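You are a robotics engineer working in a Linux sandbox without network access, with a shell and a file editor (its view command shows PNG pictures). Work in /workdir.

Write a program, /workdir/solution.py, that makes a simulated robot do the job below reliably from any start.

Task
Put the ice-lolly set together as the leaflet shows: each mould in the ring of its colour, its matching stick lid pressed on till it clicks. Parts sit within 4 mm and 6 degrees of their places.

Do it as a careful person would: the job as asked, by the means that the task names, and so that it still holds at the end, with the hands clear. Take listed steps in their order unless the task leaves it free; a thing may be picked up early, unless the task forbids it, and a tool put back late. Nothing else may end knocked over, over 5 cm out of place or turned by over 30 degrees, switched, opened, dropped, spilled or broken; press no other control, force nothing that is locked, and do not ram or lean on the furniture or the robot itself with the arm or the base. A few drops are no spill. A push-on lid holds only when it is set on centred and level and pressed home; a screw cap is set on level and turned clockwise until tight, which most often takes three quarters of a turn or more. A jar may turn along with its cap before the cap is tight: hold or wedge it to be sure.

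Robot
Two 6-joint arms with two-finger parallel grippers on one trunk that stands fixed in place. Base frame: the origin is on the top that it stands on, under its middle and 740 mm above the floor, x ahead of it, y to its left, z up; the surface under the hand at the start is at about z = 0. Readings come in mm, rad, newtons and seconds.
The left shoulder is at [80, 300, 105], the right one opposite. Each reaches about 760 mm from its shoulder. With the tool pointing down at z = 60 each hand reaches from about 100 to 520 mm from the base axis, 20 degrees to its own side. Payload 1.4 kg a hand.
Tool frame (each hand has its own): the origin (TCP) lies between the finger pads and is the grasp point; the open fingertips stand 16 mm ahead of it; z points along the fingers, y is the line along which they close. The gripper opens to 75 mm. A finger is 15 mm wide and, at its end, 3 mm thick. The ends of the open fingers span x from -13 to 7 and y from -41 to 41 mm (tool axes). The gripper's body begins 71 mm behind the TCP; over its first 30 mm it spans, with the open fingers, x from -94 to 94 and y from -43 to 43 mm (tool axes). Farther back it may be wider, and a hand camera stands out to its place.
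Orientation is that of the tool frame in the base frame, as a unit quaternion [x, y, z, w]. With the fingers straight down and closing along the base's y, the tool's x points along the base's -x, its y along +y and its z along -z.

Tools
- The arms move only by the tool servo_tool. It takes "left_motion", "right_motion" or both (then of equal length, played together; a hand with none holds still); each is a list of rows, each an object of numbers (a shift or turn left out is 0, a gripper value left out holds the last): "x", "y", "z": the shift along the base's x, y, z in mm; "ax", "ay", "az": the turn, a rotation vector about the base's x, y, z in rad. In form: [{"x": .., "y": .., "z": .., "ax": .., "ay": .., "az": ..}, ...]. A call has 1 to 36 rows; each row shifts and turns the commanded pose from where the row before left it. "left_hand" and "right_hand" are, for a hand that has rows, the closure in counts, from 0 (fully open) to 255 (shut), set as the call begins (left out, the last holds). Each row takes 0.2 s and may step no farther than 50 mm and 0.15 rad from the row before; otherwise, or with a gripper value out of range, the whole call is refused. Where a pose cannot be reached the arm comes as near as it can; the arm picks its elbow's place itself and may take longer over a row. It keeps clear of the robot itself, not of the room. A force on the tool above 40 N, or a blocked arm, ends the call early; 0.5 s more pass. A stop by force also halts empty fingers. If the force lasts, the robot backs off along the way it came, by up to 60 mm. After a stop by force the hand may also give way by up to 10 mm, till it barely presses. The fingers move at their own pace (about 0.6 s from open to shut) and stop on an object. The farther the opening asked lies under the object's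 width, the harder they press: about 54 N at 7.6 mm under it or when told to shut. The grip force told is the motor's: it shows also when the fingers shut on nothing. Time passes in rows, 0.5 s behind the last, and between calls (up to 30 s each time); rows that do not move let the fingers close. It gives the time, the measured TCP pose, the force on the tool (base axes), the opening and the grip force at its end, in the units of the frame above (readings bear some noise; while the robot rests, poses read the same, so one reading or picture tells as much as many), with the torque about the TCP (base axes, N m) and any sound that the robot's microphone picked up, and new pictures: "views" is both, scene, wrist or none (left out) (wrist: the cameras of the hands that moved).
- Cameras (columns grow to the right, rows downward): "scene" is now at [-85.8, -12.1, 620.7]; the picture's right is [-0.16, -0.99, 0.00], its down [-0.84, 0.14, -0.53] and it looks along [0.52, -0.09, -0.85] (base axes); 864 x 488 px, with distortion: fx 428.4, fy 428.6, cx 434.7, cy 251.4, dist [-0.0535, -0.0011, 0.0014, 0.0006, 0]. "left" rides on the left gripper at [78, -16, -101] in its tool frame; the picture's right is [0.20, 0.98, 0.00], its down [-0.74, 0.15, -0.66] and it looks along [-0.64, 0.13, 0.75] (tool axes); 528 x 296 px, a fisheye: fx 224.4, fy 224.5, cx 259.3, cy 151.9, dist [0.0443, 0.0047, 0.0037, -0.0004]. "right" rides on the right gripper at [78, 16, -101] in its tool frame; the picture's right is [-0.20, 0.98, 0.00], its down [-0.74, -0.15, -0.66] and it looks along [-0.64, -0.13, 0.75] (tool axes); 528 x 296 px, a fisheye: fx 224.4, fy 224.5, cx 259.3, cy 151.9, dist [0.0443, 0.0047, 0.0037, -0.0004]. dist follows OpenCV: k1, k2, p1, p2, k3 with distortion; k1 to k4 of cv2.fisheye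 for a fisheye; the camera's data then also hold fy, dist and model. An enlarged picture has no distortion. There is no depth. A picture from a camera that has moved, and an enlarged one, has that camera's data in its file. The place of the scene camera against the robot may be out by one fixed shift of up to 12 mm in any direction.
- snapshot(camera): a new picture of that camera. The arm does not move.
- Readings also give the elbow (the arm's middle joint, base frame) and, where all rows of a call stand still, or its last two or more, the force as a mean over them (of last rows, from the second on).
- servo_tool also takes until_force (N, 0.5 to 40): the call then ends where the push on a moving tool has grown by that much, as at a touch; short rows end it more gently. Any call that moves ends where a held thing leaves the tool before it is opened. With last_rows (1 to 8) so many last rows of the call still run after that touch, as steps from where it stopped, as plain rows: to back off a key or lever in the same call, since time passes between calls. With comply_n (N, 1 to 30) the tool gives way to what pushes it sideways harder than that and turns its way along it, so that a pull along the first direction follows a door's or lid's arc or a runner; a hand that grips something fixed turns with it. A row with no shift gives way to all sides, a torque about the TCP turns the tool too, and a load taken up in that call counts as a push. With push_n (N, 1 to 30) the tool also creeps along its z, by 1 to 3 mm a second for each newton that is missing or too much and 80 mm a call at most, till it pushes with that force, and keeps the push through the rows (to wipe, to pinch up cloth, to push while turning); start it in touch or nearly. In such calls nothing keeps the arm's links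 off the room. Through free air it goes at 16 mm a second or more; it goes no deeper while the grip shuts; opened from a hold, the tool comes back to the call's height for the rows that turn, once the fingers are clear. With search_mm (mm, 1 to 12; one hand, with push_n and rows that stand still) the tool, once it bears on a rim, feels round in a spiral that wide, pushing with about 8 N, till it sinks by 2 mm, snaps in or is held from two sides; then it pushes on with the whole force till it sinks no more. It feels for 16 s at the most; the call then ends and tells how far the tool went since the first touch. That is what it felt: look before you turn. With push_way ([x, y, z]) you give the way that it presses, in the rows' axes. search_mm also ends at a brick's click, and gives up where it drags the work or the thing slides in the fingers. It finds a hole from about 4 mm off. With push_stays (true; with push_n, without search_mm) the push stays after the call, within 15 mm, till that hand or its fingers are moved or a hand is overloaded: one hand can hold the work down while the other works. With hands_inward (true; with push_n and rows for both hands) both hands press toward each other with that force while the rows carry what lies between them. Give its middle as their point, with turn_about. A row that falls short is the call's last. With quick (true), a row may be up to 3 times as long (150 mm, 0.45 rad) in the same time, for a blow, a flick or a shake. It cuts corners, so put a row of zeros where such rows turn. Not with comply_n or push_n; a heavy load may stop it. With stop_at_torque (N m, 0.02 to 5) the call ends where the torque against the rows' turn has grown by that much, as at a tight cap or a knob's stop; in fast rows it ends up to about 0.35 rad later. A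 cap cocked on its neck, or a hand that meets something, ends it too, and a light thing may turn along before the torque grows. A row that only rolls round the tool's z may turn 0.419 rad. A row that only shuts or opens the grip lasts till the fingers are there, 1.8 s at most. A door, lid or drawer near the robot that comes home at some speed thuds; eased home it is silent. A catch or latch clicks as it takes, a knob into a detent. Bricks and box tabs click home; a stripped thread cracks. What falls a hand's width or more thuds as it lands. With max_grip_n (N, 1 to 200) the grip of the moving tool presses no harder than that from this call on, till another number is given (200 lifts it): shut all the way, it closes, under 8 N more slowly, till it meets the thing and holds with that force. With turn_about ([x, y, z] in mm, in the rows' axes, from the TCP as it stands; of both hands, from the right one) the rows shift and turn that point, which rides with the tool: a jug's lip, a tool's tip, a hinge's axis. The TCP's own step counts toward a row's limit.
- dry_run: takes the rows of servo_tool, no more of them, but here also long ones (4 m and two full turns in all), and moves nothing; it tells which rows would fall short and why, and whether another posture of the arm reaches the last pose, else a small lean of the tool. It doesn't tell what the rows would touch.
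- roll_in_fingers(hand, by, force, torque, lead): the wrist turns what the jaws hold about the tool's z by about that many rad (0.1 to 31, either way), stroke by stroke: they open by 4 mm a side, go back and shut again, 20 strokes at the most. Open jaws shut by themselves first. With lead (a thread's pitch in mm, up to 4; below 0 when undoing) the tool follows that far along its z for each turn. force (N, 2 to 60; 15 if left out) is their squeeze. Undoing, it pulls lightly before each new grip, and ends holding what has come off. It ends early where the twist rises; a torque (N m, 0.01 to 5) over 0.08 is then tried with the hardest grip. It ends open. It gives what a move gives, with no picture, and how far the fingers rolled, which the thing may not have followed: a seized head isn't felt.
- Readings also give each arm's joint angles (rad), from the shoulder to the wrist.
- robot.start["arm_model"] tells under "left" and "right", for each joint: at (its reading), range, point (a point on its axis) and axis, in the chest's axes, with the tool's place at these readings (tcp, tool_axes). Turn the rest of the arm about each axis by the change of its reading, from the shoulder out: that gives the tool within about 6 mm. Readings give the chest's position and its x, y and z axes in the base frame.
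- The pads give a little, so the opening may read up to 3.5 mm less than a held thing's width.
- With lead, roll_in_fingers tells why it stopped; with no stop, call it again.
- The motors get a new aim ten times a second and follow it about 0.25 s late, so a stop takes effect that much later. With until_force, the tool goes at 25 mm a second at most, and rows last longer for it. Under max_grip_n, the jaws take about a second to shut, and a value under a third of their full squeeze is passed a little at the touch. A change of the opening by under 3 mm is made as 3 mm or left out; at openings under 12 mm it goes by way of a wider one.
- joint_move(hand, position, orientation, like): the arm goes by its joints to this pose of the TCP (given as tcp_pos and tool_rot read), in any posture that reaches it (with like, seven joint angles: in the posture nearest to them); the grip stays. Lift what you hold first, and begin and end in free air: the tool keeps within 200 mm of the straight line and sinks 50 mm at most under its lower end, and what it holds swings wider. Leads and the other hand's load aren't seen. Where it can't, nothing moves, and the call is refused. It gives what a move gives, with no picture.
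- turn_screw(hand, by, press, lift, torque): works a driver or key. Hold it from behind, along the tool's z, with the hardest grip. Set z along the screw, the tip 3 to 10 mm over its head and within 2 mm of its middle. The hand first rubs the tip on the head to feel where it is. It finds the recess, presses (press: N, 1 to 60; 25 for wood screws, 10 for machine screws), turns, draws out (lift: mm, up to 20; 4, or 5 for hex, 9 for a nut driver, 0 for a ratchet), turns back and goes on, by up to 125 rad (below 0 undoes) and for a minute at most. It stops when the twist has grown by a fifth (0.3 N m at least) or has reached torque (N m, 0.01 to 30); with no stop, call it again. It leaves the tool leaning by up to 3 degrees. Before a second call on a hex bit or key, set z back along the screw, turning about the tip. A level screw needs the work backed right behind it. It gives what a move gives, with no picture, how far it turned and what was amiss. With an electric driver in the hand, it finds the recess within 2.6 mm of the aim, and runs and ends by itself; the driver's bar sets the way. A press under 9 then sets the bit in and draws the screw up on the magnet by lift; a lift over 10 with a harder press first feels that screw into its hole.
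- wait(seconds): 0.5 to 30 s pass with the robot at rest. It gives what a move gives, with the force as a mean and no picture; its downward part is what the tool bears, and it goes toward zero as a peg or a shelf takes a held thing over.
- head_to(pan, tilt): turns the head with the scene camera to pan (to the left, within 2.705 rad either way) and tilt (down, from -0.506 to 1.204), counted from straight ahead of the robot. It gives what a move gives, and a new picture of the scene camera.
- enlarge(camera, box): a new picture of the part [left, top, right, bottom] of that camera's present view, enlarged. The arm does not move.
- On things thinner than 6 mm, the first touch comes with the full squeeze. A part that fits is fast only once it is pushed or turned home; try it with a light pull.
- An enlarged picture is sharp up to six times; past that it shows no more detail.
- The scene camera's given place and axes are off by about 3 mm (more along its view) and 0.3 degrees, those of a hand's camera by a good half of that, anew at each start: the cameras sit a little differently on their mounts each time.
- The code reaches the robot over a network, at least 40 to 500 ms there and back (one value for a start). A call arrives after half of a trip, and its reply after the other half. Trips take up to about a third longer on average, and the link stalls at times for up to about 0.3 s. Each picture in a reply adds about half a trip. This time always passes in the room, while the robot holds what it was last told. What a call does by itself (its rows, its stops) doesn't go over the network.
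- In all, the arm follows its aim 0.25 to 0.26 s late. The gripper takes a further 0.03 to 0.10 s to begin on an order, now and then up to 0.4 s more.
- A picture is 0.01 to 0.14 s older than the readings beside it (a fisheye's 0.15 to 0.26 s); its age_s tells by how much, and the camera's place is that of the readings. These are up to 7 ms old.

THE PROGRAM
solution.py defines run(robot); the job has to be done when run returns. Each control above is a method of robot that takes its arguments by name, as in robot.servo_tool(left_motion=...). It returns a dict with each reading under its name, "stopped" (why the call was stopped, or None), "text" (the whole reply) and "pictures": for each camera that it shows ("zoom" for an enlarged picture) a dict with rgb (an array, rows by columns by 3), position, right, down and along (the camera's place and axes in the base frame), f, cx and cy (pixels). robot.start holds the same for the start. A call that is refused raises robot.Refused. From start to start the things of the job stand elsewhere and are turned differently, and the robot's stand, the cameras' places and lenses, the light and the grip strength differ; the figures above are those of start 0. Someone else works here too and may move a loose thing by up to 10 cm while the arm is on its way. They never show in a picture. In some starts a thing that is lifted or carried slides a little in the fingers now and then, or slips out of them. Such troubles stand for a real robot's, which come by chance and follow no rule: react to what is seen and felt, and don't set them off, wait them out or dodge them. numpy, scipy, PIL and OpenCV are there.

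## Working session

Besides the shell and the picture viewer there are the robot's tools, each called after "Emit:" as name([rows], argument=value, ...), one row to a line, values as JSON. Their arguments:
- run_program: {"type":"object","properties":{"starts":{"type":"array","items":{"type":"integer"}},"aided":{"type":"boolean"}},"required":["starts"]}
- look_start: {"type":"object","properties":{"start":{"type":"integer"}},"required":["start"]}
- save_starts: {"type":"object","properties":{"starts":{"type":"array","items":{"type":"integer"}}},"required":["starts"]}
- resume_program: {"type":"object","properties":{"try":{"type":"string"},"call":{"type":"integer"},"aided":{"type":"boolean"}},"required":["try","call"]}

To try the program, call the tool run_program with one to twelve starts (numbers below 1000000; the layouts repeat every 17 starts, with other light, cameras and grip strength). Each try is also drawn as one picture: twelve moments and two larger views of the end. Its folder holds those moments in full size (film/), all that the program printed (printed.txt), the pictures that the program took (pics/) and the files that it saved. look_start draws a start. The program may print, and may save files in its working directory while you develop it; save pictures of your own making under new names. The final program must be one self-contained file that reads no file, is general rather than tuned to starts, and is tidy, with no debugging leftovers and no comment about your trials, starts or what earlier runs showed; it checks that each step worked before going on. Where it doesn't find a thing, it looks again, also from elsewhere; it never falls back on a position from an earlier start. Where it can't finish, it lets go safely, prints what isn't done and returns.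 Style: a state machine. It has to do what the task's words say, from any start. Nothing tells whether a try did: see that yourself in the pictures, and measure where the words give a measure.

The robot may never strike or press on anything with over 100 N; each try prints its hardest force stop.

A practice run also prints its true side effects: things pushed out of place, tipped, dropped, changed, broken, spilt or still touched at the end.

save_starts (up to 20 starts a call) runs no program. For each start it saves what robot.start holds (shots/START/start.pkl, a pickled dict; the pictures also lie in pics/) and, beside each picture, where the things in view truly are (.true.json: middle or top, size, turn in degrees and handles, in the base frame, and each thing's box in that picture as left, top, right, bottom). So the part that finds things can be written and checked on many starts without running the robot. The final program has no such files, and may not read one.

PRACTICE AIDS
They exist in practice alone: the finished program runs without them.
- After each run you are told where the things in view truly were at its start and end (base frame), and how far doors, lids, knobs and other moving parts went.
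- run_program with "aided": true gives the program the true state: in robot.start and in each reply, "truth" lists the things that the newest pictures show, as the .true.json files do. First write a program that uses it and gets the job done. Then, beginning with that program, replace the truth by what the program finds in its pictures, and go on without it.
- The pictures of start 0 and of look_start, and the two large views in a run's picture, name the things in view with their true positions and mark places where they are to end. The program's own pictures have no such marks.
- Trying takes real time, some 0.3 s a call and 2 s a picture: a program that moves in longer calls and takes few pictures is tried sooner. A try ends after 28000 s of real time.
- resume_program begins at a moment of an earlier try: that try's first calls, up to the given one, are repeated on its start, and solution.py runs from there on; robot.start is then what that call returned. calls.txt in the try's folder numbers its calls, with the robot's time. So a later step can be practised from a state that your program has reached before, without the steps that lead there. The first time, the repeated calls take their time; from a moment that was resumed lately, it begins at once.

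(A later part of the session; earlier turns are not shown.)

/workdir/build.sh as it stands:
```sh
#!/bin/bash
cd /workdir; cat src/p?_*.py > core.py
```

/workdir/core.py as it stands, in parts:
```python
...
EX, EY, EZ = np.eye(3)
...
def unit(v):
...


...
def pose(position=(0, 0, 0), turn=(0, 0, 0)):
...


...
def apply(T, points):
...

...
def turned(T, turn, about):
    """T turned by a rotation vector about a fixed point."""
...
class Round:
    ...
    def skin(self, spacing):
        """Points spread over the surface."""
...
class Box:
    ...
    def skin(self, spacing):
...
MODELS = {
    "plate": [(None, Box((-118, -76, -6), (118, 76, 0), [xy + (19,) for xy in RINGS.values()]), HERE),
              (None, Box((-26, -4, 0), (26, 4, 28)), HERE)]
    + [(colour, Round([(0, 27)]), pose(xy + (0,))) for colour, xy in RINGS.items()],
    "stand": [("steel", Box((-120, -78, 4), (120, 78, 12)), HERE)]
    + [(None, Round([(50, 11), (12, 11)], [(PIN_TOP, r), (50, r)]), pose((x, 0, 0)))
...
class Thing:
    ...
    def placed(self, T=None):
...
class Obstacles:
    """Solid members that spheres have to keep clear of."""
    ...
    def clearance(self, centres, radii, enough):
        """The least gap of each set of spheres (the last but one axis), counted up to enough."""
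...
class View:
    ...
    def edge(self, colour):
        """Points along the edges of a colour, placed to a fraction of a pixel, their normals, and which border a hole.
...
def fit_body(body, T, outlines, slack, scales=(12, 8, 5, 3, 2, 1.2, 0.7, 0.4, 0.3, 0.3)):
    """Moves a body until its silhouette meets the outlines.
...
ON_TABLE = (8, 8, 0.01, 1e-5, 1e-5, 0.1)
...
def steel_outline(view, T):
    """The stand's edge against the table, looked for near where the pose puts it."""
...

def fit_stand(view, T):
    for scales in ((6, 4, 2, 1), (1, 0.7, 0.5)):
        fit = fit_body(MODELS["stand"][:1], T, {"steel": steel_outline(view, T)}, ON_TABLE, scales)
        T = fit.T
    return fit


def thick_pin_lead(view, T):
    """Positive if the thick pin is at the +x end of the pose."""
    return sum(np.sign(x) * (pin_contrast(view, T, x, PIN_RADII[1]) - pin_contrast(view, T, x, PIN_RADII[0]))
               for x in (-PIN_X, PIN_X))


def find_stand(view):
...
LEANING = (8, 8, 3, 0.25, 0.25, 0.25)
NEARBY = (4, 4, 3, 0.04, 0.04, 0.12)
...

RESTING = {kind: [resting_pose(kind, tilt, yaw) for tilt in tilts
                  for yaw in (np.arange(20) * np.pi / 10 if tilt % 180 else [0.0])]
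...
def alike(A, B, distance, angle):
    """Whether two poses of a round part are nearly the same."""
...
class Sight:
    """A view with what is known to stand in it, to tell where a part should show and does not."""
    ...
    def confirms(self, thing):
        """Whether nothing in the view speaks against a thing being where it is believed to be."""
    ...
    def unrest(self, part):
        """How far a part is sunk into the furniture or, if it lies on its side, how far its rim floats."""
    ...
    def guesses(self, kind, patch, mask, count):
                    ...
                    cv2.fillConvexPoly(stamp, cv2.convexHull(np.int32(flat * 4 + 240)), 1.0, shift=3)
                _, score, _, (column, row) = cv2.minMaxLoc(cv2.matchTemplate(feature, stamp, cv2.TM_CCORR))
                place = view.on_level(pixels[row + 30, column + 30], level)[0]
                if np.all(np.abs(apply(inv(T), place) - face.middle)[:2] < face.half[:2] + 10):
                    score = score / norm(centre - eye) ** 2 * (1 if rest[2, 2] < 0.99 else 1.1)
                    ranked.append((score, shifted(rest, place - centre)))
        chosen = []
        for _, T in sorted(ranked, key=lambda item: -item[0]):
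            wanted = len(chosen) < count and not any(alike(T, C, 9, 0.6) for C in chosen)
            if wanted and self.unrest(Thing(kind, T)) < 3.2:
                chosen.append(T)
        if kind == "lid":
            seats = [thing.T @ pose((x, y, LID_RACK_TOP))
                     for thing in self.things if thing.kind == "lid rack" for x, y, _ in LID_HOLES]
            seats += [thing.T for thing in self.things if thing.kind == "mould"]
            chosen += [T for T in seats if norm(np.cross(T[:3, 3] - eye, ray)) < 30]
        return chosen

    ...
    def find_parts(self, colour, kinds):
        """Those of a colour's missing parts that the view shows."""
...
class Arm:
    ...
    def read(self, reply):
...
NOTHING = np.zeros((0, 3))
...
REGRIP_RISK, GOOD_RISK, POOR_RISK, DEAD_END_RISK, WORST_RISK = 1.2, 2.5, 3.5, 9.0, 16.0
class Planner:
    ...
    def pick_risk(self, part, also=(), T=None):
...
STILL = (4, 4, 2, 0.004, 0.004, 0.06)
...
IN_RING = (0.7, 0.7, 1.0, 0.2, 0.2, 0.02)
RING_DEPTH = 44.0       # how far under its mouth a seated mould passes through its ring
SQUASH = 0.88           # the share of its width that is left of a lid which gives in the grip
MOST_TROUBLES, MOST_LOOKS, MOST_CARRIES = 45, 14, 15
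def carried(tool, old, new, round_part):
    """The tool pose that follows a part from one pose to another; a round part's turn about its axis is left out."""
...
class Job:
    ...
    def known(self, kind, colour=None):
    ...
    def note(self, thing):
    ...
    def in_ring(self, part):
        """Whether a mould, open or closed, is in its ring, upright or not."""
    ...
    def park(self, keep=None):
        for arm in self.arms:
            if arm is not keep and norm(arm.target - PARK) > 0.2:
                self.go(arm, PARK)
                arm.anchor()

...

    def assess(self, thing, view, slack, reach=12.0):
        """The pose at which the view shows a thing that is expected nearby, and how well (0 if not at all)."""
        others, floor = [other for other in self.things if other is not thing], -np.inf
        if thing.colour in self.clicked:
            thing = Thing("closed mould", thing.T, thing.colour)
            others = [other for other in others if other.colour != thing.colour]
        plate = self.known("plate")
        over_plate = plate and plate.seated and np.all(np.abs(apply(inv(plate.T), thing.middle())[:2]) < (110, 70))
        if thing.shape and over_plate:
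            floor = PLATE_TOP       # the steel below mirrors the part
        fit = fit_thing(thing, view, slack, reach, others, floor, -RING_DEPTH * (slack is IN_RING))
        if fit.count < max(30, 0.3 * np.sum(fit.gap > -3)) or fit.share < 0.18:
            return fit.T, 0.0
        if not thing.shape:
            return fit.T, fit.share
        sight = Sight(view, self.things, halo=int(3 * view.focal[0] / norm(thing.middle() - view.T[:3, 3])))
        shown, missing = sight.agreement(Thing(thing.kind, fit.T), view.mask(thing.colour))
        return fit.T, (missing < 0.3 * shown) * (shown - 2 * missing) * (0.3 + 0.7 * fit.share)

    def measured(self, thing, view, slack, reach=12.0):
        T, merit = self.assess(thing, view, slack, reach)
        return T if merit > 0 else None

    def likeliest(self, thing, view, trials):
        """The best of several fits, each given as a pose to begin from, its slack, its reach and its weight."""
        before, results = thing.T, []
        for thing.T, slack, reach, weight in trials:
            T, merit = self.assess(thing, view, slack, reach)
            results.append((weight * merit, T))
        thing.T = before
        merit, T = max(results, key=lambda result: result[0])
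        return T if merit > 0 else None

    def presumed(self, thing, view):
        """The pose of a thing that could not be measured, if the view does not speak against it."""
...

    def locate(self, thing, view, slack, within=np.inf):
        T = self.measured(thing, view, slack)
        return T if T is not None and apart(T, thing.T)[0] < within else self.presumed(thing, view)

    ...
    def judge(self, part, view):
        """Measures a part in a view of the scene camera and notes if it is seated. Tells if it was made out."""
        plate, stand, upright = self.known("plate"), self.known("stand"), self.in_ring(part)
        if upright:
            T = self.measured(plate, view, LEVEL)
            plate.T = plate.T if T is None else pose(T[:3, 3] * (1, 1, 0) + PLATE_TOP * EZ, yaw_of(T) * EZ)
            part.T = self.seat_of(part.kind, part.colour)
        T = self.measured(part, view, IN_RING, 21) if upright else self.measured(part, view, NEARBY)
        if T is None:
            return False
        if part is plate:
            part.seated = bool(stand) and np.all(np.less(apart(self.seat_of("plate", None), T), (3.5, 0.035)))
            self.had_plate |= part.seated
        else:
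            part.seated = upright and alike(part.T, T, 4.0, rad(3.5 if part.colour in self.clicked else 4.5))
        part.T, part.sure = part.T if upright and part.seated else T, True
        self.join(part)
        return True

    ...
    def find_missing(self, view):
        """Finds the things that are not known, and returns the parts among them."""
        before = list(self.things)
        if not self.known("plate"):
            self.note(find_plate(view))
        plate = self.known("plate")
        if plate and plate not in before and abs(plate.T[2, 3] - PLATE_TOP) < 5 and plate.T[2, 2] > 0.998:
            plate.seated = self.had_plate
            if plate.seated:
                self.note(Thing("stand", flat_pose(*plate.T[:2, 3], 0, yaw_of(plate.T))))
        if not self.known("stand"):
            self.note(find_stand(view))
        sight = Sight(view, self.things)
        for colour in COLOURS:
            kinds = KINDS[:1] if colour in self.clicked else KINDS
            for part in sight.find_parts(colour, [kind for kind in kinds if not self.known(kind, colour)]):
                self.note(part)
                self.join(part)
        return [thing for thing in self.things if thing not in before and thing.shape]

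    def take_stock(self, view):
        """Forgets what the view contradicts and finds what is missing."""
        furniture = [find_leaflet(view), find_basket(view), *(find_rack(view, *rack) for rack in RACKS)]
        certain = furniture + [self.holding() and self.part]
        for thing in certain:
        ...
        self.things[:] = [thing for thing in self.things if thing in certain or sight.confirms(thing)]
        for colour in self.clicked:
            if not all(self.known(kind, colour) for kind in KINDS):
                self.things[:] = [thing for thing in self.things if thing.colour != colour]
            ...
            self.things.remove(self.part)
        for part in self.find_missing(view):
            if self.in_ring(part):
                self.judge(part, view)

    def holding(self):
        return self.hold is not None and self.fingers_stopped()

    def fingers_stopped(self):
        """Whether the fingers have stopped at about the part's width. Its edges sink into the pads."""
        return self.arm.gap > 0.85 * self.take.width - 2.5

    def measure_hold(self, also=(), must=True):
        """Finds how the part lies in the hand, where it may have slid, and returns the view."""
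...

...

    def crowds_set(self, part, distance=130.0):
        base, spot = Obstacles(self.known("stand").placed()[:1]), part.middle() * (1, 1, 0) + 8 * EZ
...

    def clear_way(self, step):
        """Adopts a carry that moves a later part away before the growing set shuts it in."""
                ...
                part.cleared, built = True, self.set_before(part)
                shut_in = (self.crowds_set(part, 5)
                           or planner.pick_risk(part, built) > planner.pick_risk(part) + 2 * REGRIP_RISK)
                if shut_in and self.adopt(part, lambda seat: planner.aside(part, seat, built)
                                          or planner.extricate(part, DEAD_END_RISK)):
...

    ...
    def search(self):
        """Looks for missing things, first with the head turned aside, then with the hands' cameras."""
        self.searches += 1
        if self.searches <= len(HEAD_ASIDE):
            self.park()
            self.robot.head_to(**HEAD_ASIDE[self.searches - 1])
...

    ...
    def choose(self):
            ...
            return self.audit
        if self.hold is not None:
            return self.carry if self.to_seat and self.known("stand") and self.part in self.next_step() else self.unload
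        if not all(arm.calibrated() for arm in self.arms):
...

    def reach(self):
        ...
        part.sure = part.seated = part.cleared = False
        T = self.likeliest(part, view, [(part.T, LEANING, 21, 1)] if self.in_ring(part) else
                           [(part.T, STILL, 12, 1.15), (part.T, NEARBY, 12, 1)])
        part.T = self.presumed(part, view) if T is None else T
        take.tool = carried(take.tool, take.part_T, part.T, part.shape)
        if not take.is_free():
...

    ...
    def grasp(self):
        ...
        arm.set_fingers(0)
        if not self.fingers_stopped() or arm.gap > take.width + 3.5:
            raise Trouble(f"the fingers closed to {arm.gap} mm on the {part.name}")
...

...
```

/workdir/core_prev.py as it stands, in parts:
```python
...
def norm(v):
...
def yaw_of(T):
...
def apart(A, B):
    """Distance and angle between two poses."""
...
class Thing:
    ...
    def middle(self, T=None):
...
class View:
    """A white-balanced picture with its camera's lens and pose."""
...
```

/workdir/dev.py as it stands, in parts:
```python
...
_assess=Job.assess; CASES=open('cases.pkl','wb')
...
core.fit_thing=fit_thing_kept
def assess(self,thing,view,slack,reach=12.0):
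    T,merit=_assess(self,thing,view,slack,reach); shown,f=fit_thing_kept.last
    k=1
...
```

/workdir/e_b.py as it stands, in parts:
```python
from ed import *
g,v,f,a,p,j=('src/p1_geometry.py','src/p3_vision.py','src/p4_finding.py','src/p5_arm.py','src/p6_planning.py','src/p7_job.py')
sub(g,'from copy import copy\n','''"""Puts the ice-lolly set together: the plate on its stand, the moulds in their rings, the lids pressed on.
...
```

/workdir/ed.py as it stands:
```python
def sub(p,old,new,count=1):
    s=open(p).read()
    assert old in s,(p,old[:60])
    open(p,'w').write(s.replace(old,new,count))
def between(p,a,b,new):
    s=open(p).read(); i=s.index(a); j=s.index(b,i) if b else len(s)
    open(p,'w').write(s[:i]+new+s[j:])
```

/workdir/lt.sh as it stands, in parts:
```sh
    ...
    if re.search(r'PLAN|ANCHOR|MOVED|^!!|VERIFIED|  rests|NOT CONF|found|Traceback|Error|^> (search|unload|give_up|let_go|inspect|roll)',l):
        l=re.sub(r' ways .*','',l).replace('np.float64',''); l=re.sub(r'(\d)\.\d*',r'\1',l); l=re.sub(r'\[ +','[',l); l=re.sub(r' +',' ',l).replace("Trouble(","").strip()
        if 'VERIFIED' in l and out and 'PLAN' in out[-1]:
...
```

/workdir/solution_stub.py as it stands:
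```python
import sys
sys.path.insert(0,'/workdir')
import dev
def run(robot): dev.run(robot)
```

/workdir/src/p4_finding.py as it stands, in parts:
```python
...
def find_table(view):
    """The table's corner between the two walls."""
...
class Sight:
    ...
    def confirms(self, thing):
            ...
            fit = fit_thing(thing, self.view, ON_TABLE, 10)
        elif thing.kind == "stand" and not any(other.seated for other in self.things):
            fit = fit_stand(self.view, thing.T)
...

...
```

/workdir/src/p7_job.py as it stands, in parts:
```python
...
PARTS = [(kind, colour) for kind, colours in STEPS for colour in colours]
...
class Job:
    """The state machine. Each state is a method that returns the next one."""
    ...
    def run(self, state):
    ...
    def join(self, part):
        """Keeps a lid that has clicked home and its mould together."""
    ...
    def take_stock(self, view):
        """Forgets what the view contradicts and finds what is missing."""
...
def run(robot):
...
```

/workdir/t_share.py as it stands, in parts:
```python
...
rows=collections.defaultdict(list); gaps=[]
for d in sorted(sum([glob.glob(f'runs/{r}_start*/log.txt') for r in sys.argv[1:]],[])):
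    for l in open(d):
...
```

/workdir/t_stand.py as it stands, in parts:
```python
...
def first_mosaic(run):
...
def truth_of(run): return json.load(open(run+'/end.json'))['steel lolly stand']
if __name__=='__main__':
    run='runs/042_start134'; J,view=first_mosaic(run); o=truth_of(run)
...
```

View /workdir/v/pl.png

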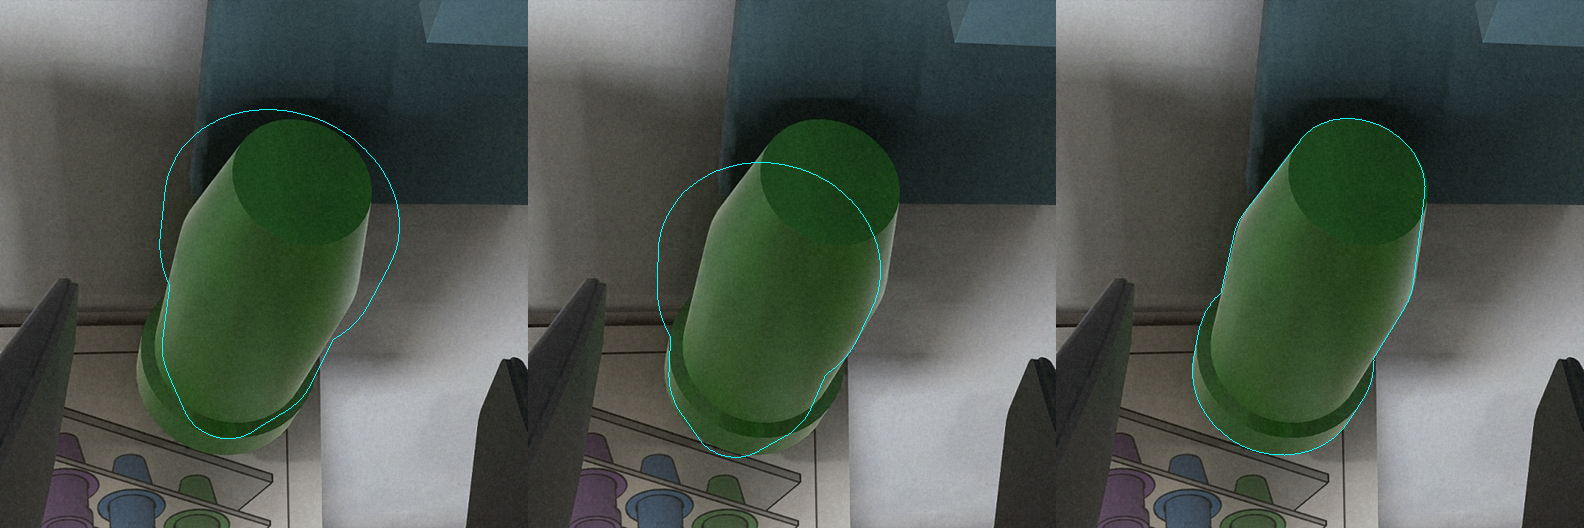

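```bash
cd /workdir && cp core.py core_prev.py && PYTHONPATH=. python3 - <<'E'
from ed import *
p='src/p4_finding.py'
between(p,'def fit_stand(view, T):','def thick_pin_lead','''def fit_stand(view, T):
    """The stand's best fit from a few poses round the given one."""
    fits = []
    for shift in (0 * EX, 9 * EX, -9 * EX, 9 * EY, -9 * EY):
        trial = T @ pose(shift)
        for scales in ((6, 4, 2, 1), (1, 0.7, 0.5)):
            fit = fit_body(MODELS["stand"][:1], trial, {"steel": steel_outline(view, trial)}, ON_TABLE, scales)
            trial = fit.T
        fits.append(fit)
    return max(fits, key=lambda fit: fit.count)


''')
sub(p,'''RESTING = {kind:''','''def propped(T):
    """A lying part's pose if its low end rests on a board's edge."""
    return turned(T, 0.2 * np.sign(T[2, 2]) * unit(np.cross(EZ, T[:3, 2])), T[:3, 3])


RESTING = {kind:''')
sub(p,'''            wanted = len(chosen) < count and not any(alike(T, C, 9, 0.6) for C in chosen)
            if wanted and self.unrest(Thing(kind, T)) < 3.2:
                chosen.append(T)
''','''            if len(chosen) < count and not any(alike(T, C, 9, 0.6) for C in chosen):
                chosen += islice((P for P in (T, propped(T)) if self.unrest(Thing(kind, P)) < 3.2), 1)
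''')
p='src/p7_job.py'
sub(p,'''    def assess(self, thing, view, slack, reach=12.0):
        """The pose at which the view shows a thing that is expected nearby, and how well (0 if not at all)."""
''','''    def assess(self, thing, view, slack, reach=12.0, least=PARTLY):
        """The pose at which the view shows a thing that is expected nearby, and how well (0 if not well enough)."""
''')
sub(p,'fit.share < 0.18:','fit.share < least:')
sub(p,'''    def measured(self, thing, view, slack, reach=12.0):
        T, merit = self.assess(thing, view, slack, reach)
''','''    def measured(self, thing, view, slack, reach=12.0, least=PARTLY):
        T, merit = self.assess(thing, view, slack, reach, least)
''')
sub(p,'def likeliest(self, thing, view, trials):','def likeliest(self, thing, view, trials, least=PARTLY):')
sub(p,'''            T, merit = self.assess(thing, view, slack, reach)
            results''','''            T, merit = self.assess(thing, view, slack, reach, least)
            results''')
sub(p,'RING_DEPTH = 44.0 ','PARTLY, PLAINLY = 0.18, 0.4     # the shares of an outline that have to fit a half hidden and a free part\nRING_DEPTH = 44.0 ')
sub(p,'''    def locate(self, thing, view, slack, within=np.inf):''','''    def found_again(self, part, view):
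        """The pose of a loose part that does not fit where it was expected, looked for in all of the view."""
        sight = Sight(view, [thing for thing in self.things if thing is not part])
        found = part.shape and part.colour not in self.clicked and sight.find_parts(part.colour, [part.kind])
        return found[0].T if found else self.presumed(part, view)

    def locate(self, thing, view, slack, within=np.inf):''')
sub(p,'''if upright else self.measured(part, view, NEARBY)''','''if upright else self.measured(part, view, NEARBY, least=PLAINLY)''')
sub(p,'''            self.note(find_stand(view))
        sight = Sight(view, self.things)
''','''            self.note(find_stand(view))
            if self.known("stand"):     # parts may rest on it otherwise than was thought
                self.things[:] = [thing for thing in self.things if thing is self.held() or not self.crowds_set(thing, 5)]
        sight = Sight(view, self.things)
''')
between(p,'''        certain = furniture + [''','''        for colour in self.clicked:
            if not all''','''        certain = furniture + [self.held()]
        for thing in certain:
            self.note(thing)
        stand = self.known("stand")
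        if stand and not self.had_plate:
            stand.T = fit_stand(view, stand.T).T
        sight = Sight(view, self.things)
        self.things[:] = [thing for thing in self.things if thing in certain or sight.confirms(thing)]
''')
between(p,'    def holding(self):','    def measure_hold','''    def held(self):
        """The part in the hand, if any. One that has left the fingers is forgotten."""
        if self.hold is not None and self.arm.gap < EMPTY_GAP:
            self.things.remove(self.part)
            self.hold = None
        return None if self.hold is None else self.part

''')
s=open(p).read().replace('self.holding()','self.held()'); open(p,'w').write(s)
sub(p,'SQUASH = 0.88 ','EMPTY_GAP = 3.5         # fingers that have shut further than this hold nothing\nSQUASH = 0.88 ')
sub(p,'''        if not self.fingers_stopped() or arm.gap > take.width + 3.5:''','''        if not 0.85 * take.width - 2.5 < arm.gap <= take.width + 3.5:      # edges sink into the pads''')
sub(p,'''        if self.hold is not None and not self.held():
            self.things.remove(self.part)
            self.hold = None
        for arm in self.arms:''','''        for arm in self.arms:''')
sub(p,'''        if self.hold is not None:
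            return self.carry if''','''        if self.held():
            return self.carry if''')
between(p,'    def crowds_set(','    def clear_way','''    def crowds_set(self, part, distance=110.0):
        """Whether any of a mould or lid is within that distance of the stand, seen from above."""
        spots = apply(part.T, part.skin(14.0)) * (1, 1, 0) + 8 * EZ if part.shape else NOTHING
        return len(spots) and Obstacles(self.known("stand").placed()[:1]).clearance(spots, 0.0, distance) < distance

''')
sub(p,'''                shut_in = (self.crowds_set(part, 5)
                           or planner.pick_risk(part, built) > planner.pick_risk(part) + 2 * REGRIP_RISK)
''','''                shut_in = (self.crowds_set(part, 5) or planner.pick_risk(part, built)
                           > min(planner.pick_risk(part), WORST_RISK) + 2 * REGRIP_RISK)
''')
sub(p,'''        self.searches += 1
''','''        self.searches += 1
        stand = self.known("stand")
''')
sub(p,'''        self.find_missing(view)
        return self.choose

    def inspect''','''        self.find_missing(view)
        return self.choose if self.known("stand") is stand else self.survey

    def inspect''')
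between(p,'''        T = self.likeliest(part, view, [(part.T, LEANING''','''        take.tool = carried(take.tool, take.part_T''','''        if self.in_ring(part):
            T = self.measured(part, view, LEANING, 21)
            part.T = self.presumed(part, view) if T is None else T
        else:
            T = self.likeliest(part, view, [(part.T, STILL, 12, 1.15), (part.T, NEARBY, 12, 1)], PLAINLY)
            part.T = self.found_again(part, view) if T is None else T
        if not alike(take.part_T, part.T, 30, 0.5):
            part.sure = True
            return self.check
''')
p='dev.py'
sub(p,'''def assess(self,thing,view,slack,reach=12.0):
    T,merit=_assess(self,thing,view,slack,reach)''','''def assess(self,thing,view,slack,reach=12.0,least=0.18):
    T,merit=_assess(self,thing,view,slack,reach,least)''')
E
./build.sh; awk 'length>120{print FILENAME": "FNR": "$0}' src/p?_*.py; grep -n "holding\|fingers_stopped\|held()" core.py; grep -n -A3 "^def unit\|^def turned" core.py
```

```text
src/p7_job.py: 274:                 self.things[:] = [thing for thing in self.things if thing is self.held() or not self.crowds_set(thing, 5)]
1953:        holding = arm is self.arm and self.hold is not None
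1954:        load = apply(self.hold, self.part.skin()) if holding else NOTHING
1955:        arm.sweep(self.planner.space(arm, self.part if holding else None).travel(q, load, margin))
1956:        if holding:
2114:                self.things[:] = [thing for thing in self.things if thing is self.held() or not self.crowds_set(thing, 5)]
2126:        certain = furniture + [self.held()]
2137:        if self.part in self.things and not (self.part.sure or self.held() or self.judge(self.part, view)):
2153:        if not self.held():
2326:        if self.held():
2519:        if self.held() and self.part.kind == "lid" and (self.arm.clicks or self.part.colour in self.clicked):
2523:            if not self.held():
2526:        if not self.held():
2544:        return self.let_go if self.held() else self.finish
24:def unit(v):
25-    v = np.asarray(v, float)
26-    return v / (np.linalg.norm(v, axis=-1, keepdims=True) + 1e-12)
27-
--
77:def turned(T, turn, about):
78-    """T turned by a rotation vector about a fixed point."""
79-    return pose(about, turn) @ pose(-np.asarray(about, float)) @ T
80-
```

```bash
cd /workdir && PYTHONPATH=. python3 - <<'E'
from ed import *
p='src/p7_job.py'
sub(p,'''        if self.held():
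            return self.carry if''','''        if self.hold is not None:
            return self.carry if''')
sub(p,'''            if self.known("stand"):     # parts may rest on it otherwise than was thought
                self.things[:] = [thing for thing in self.things if thing is self.held() or not self.crowds_set(thing, 5)]
''','''            held = self.held()
            if self.known("stand"):     # parts may rest on it otherwise than was thought
                self.things[:] = [thing for thing in self.things if thing is held or not self.crowds_set(thing, 5)]
''')
sub(p,'''        if stand and not self.had_plate:
            stand.T = fit_stand(view, stand.T).T
''','''        if stand and is_bare(stand, self.things):
            fit = fit_stand(view, stand.T)
            stand.T = fit.T if fit.count > 80 else stand.T
''')
p='src/p4_finding.py'
sub(p,'key=lambda fit: fit.count)','key=lambda fit: fit.count - 0.6 * apart(fit.T, T)[0])')
sub(p,'''def thick_pin_lead''','''def is_bare(stand, things):
    """Whether the plate leaves the stand's edges in sight."""
    return not any(thing.seated or thing.kind == "plate" and apart(thing.T, stand.T)[0] < 100 for thing in things)


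def thick_pin_lead''')
sub(p,'''thing.kind == "stand" and not any(other.seated for other in self.things):''','''thing.kind == "stand" and is_bare(thing, self.things):''')
E
./build.sh; awk 'length>120{print FILENAME": "FNR": "$0}' src/p?_*.py
cat > t_begin2.py <<'E'
"""First survey of saved runs, with core and core_prev."""
from t_stand import *
import core_prev, time
def stock(mod,J,view):
    v=mod.View.__new__(mod.View); v.__dict__.update(view.__dict__); v.masks,v.edges={},{}
    K=mod.Job.__new__(mod.Job); K.things=[mod.Thing('robot',mod.HERE),mod.find_table(v)]; K.part=K.hold=None; K.clicked=set(); K.had_plate=False
    K.take_stock(v); return K
def one(run):
    J,view=first_mosaic(run); out=[]
    try: o=truth_of(run)
    except Exception: return ''
    A,B=stock(core_prev,J,view),stock(core,J,view)
    def se(K):
        s=K.known('stand')
        return (99,0,0) if not s else (round(float(norm(s.T[:2,3]-o['centre'][:2])),1),round((np.degrees(yaw_of(s.T))-o['yaw']+180)%360-180,1),fit_stand(view,s.T).count)
    line=f'{run[5:]} stand {se(A)[:2]} -> {se(B)}'.replace('np.float64','')
    for n in PARTS[1:]:
        a,b=A.known(*n),B.known(*n)
        if bool(a)!=bool(b) or a and (not alike(a.T,b.T,2.5,0.06) or a.sure!=b.sure):
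            line+=f' | {n}'+''.join(f' {t.middle().round()} t{np.degrees(np.arccos(min(1,t.T[2,2]))):.0f} {t.sure}' if t else ' None' for t in (a,b))
    return line
if __name__=='__main__':
    runs=sorted(sum((glob.glob(f'runs/{r}_start*') for r in sys.argv[1:]),[]))
    for l in Pool(2).imap(one,runs): print(l)
E
time python3 t_begin2.py 038 041 042
```

```text
041_start112 stand (0.7, (-0.3)) -> (0.7, (-0.3), 156)
041_start113 stand (2.1, (-0.1)) -> (2.1, (-0.1), 136)
041_start114 stand (0.2, (-0.0)) -> (0.9, (-0.5), 104)
041_start115 stand (99, 0) -> (1.3, (0.2), 111) | ('mould', 'blue') [319. 136.  20.] t86 True [316. 136.  24.] t73 True
041_start116 stand (1.1, (0.2)) -> (1.1, (0.2), 127)
041_start117 stand (0.7, (-0.1)) -> (0.7, (-0.1), 99)
041_start118 stand (1.2, (-0.4)) -> (1.2, (-0.4), 101) | ('lid', 'orange') [ 374. -159.   32.] t112 True [ 376. -160.   30.] t115 True
041_start119 stand (0.1, (-0.3)) -> (0.5, (-0.3), 131)
041_start120 stand (0.4, (-0.0)) -> (0.6, (-0.1), 136)
041_start121 stand (1.3, (0.3)) -> (1.4, (0.4), 128)
041_start122 stand (0.8, (0.0)) -> (0.9, (-0.0), 81)
041_start123 stand (1.3, (-0.4)) -> (1.4, (-0.3), 132)
042_start112 stand (1.0, (-0.3)) -> (1.0, (-0.3), 137)
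042_start120 stand (0.4, (-0.0)) -> (0.6, (-0.1), 140)
042_start124 stand (1.8, (0.2)) -> (1.8, (0.2), 97)
042_start125 stand (1.5, (0.3)) -> (1.5, (0.3), 132)
042_start126 stand (0.7, (-0.3)) -> (0.7, (-0.3), 118)
042_start127 stand (1.4, (-0.4)) -> (1.4, (-0.4), 107)
042_start128 stand (1.5, (0.3)) -> (1.5, (0.3), 126)
042_start130 stand (1.3, (-0.0)) -> (1.3, (-0.0), 179)
042_start131 stand (0.4, (-0.0)) -> (0.4, (-0.0), 118)
042_start132 stand (0.5, (0.4)) -> (0.7, (0.5), 94)
042_start133 stand (1.5, (0.1)) -> (1.5, (0.1), 130)
042_start134 stand (99, 0) -> (0.6, (0.0), 113) | ('mould', 'orange') [390. 131.  20.] t87 True [386. 133.  24.] t73 True
real	5m18.913s
user	10m6.338s
sys	0m7.448s
```

```bash
cd /workdir && cp solution_stub.py solution.py
```

```text
(no output)
```

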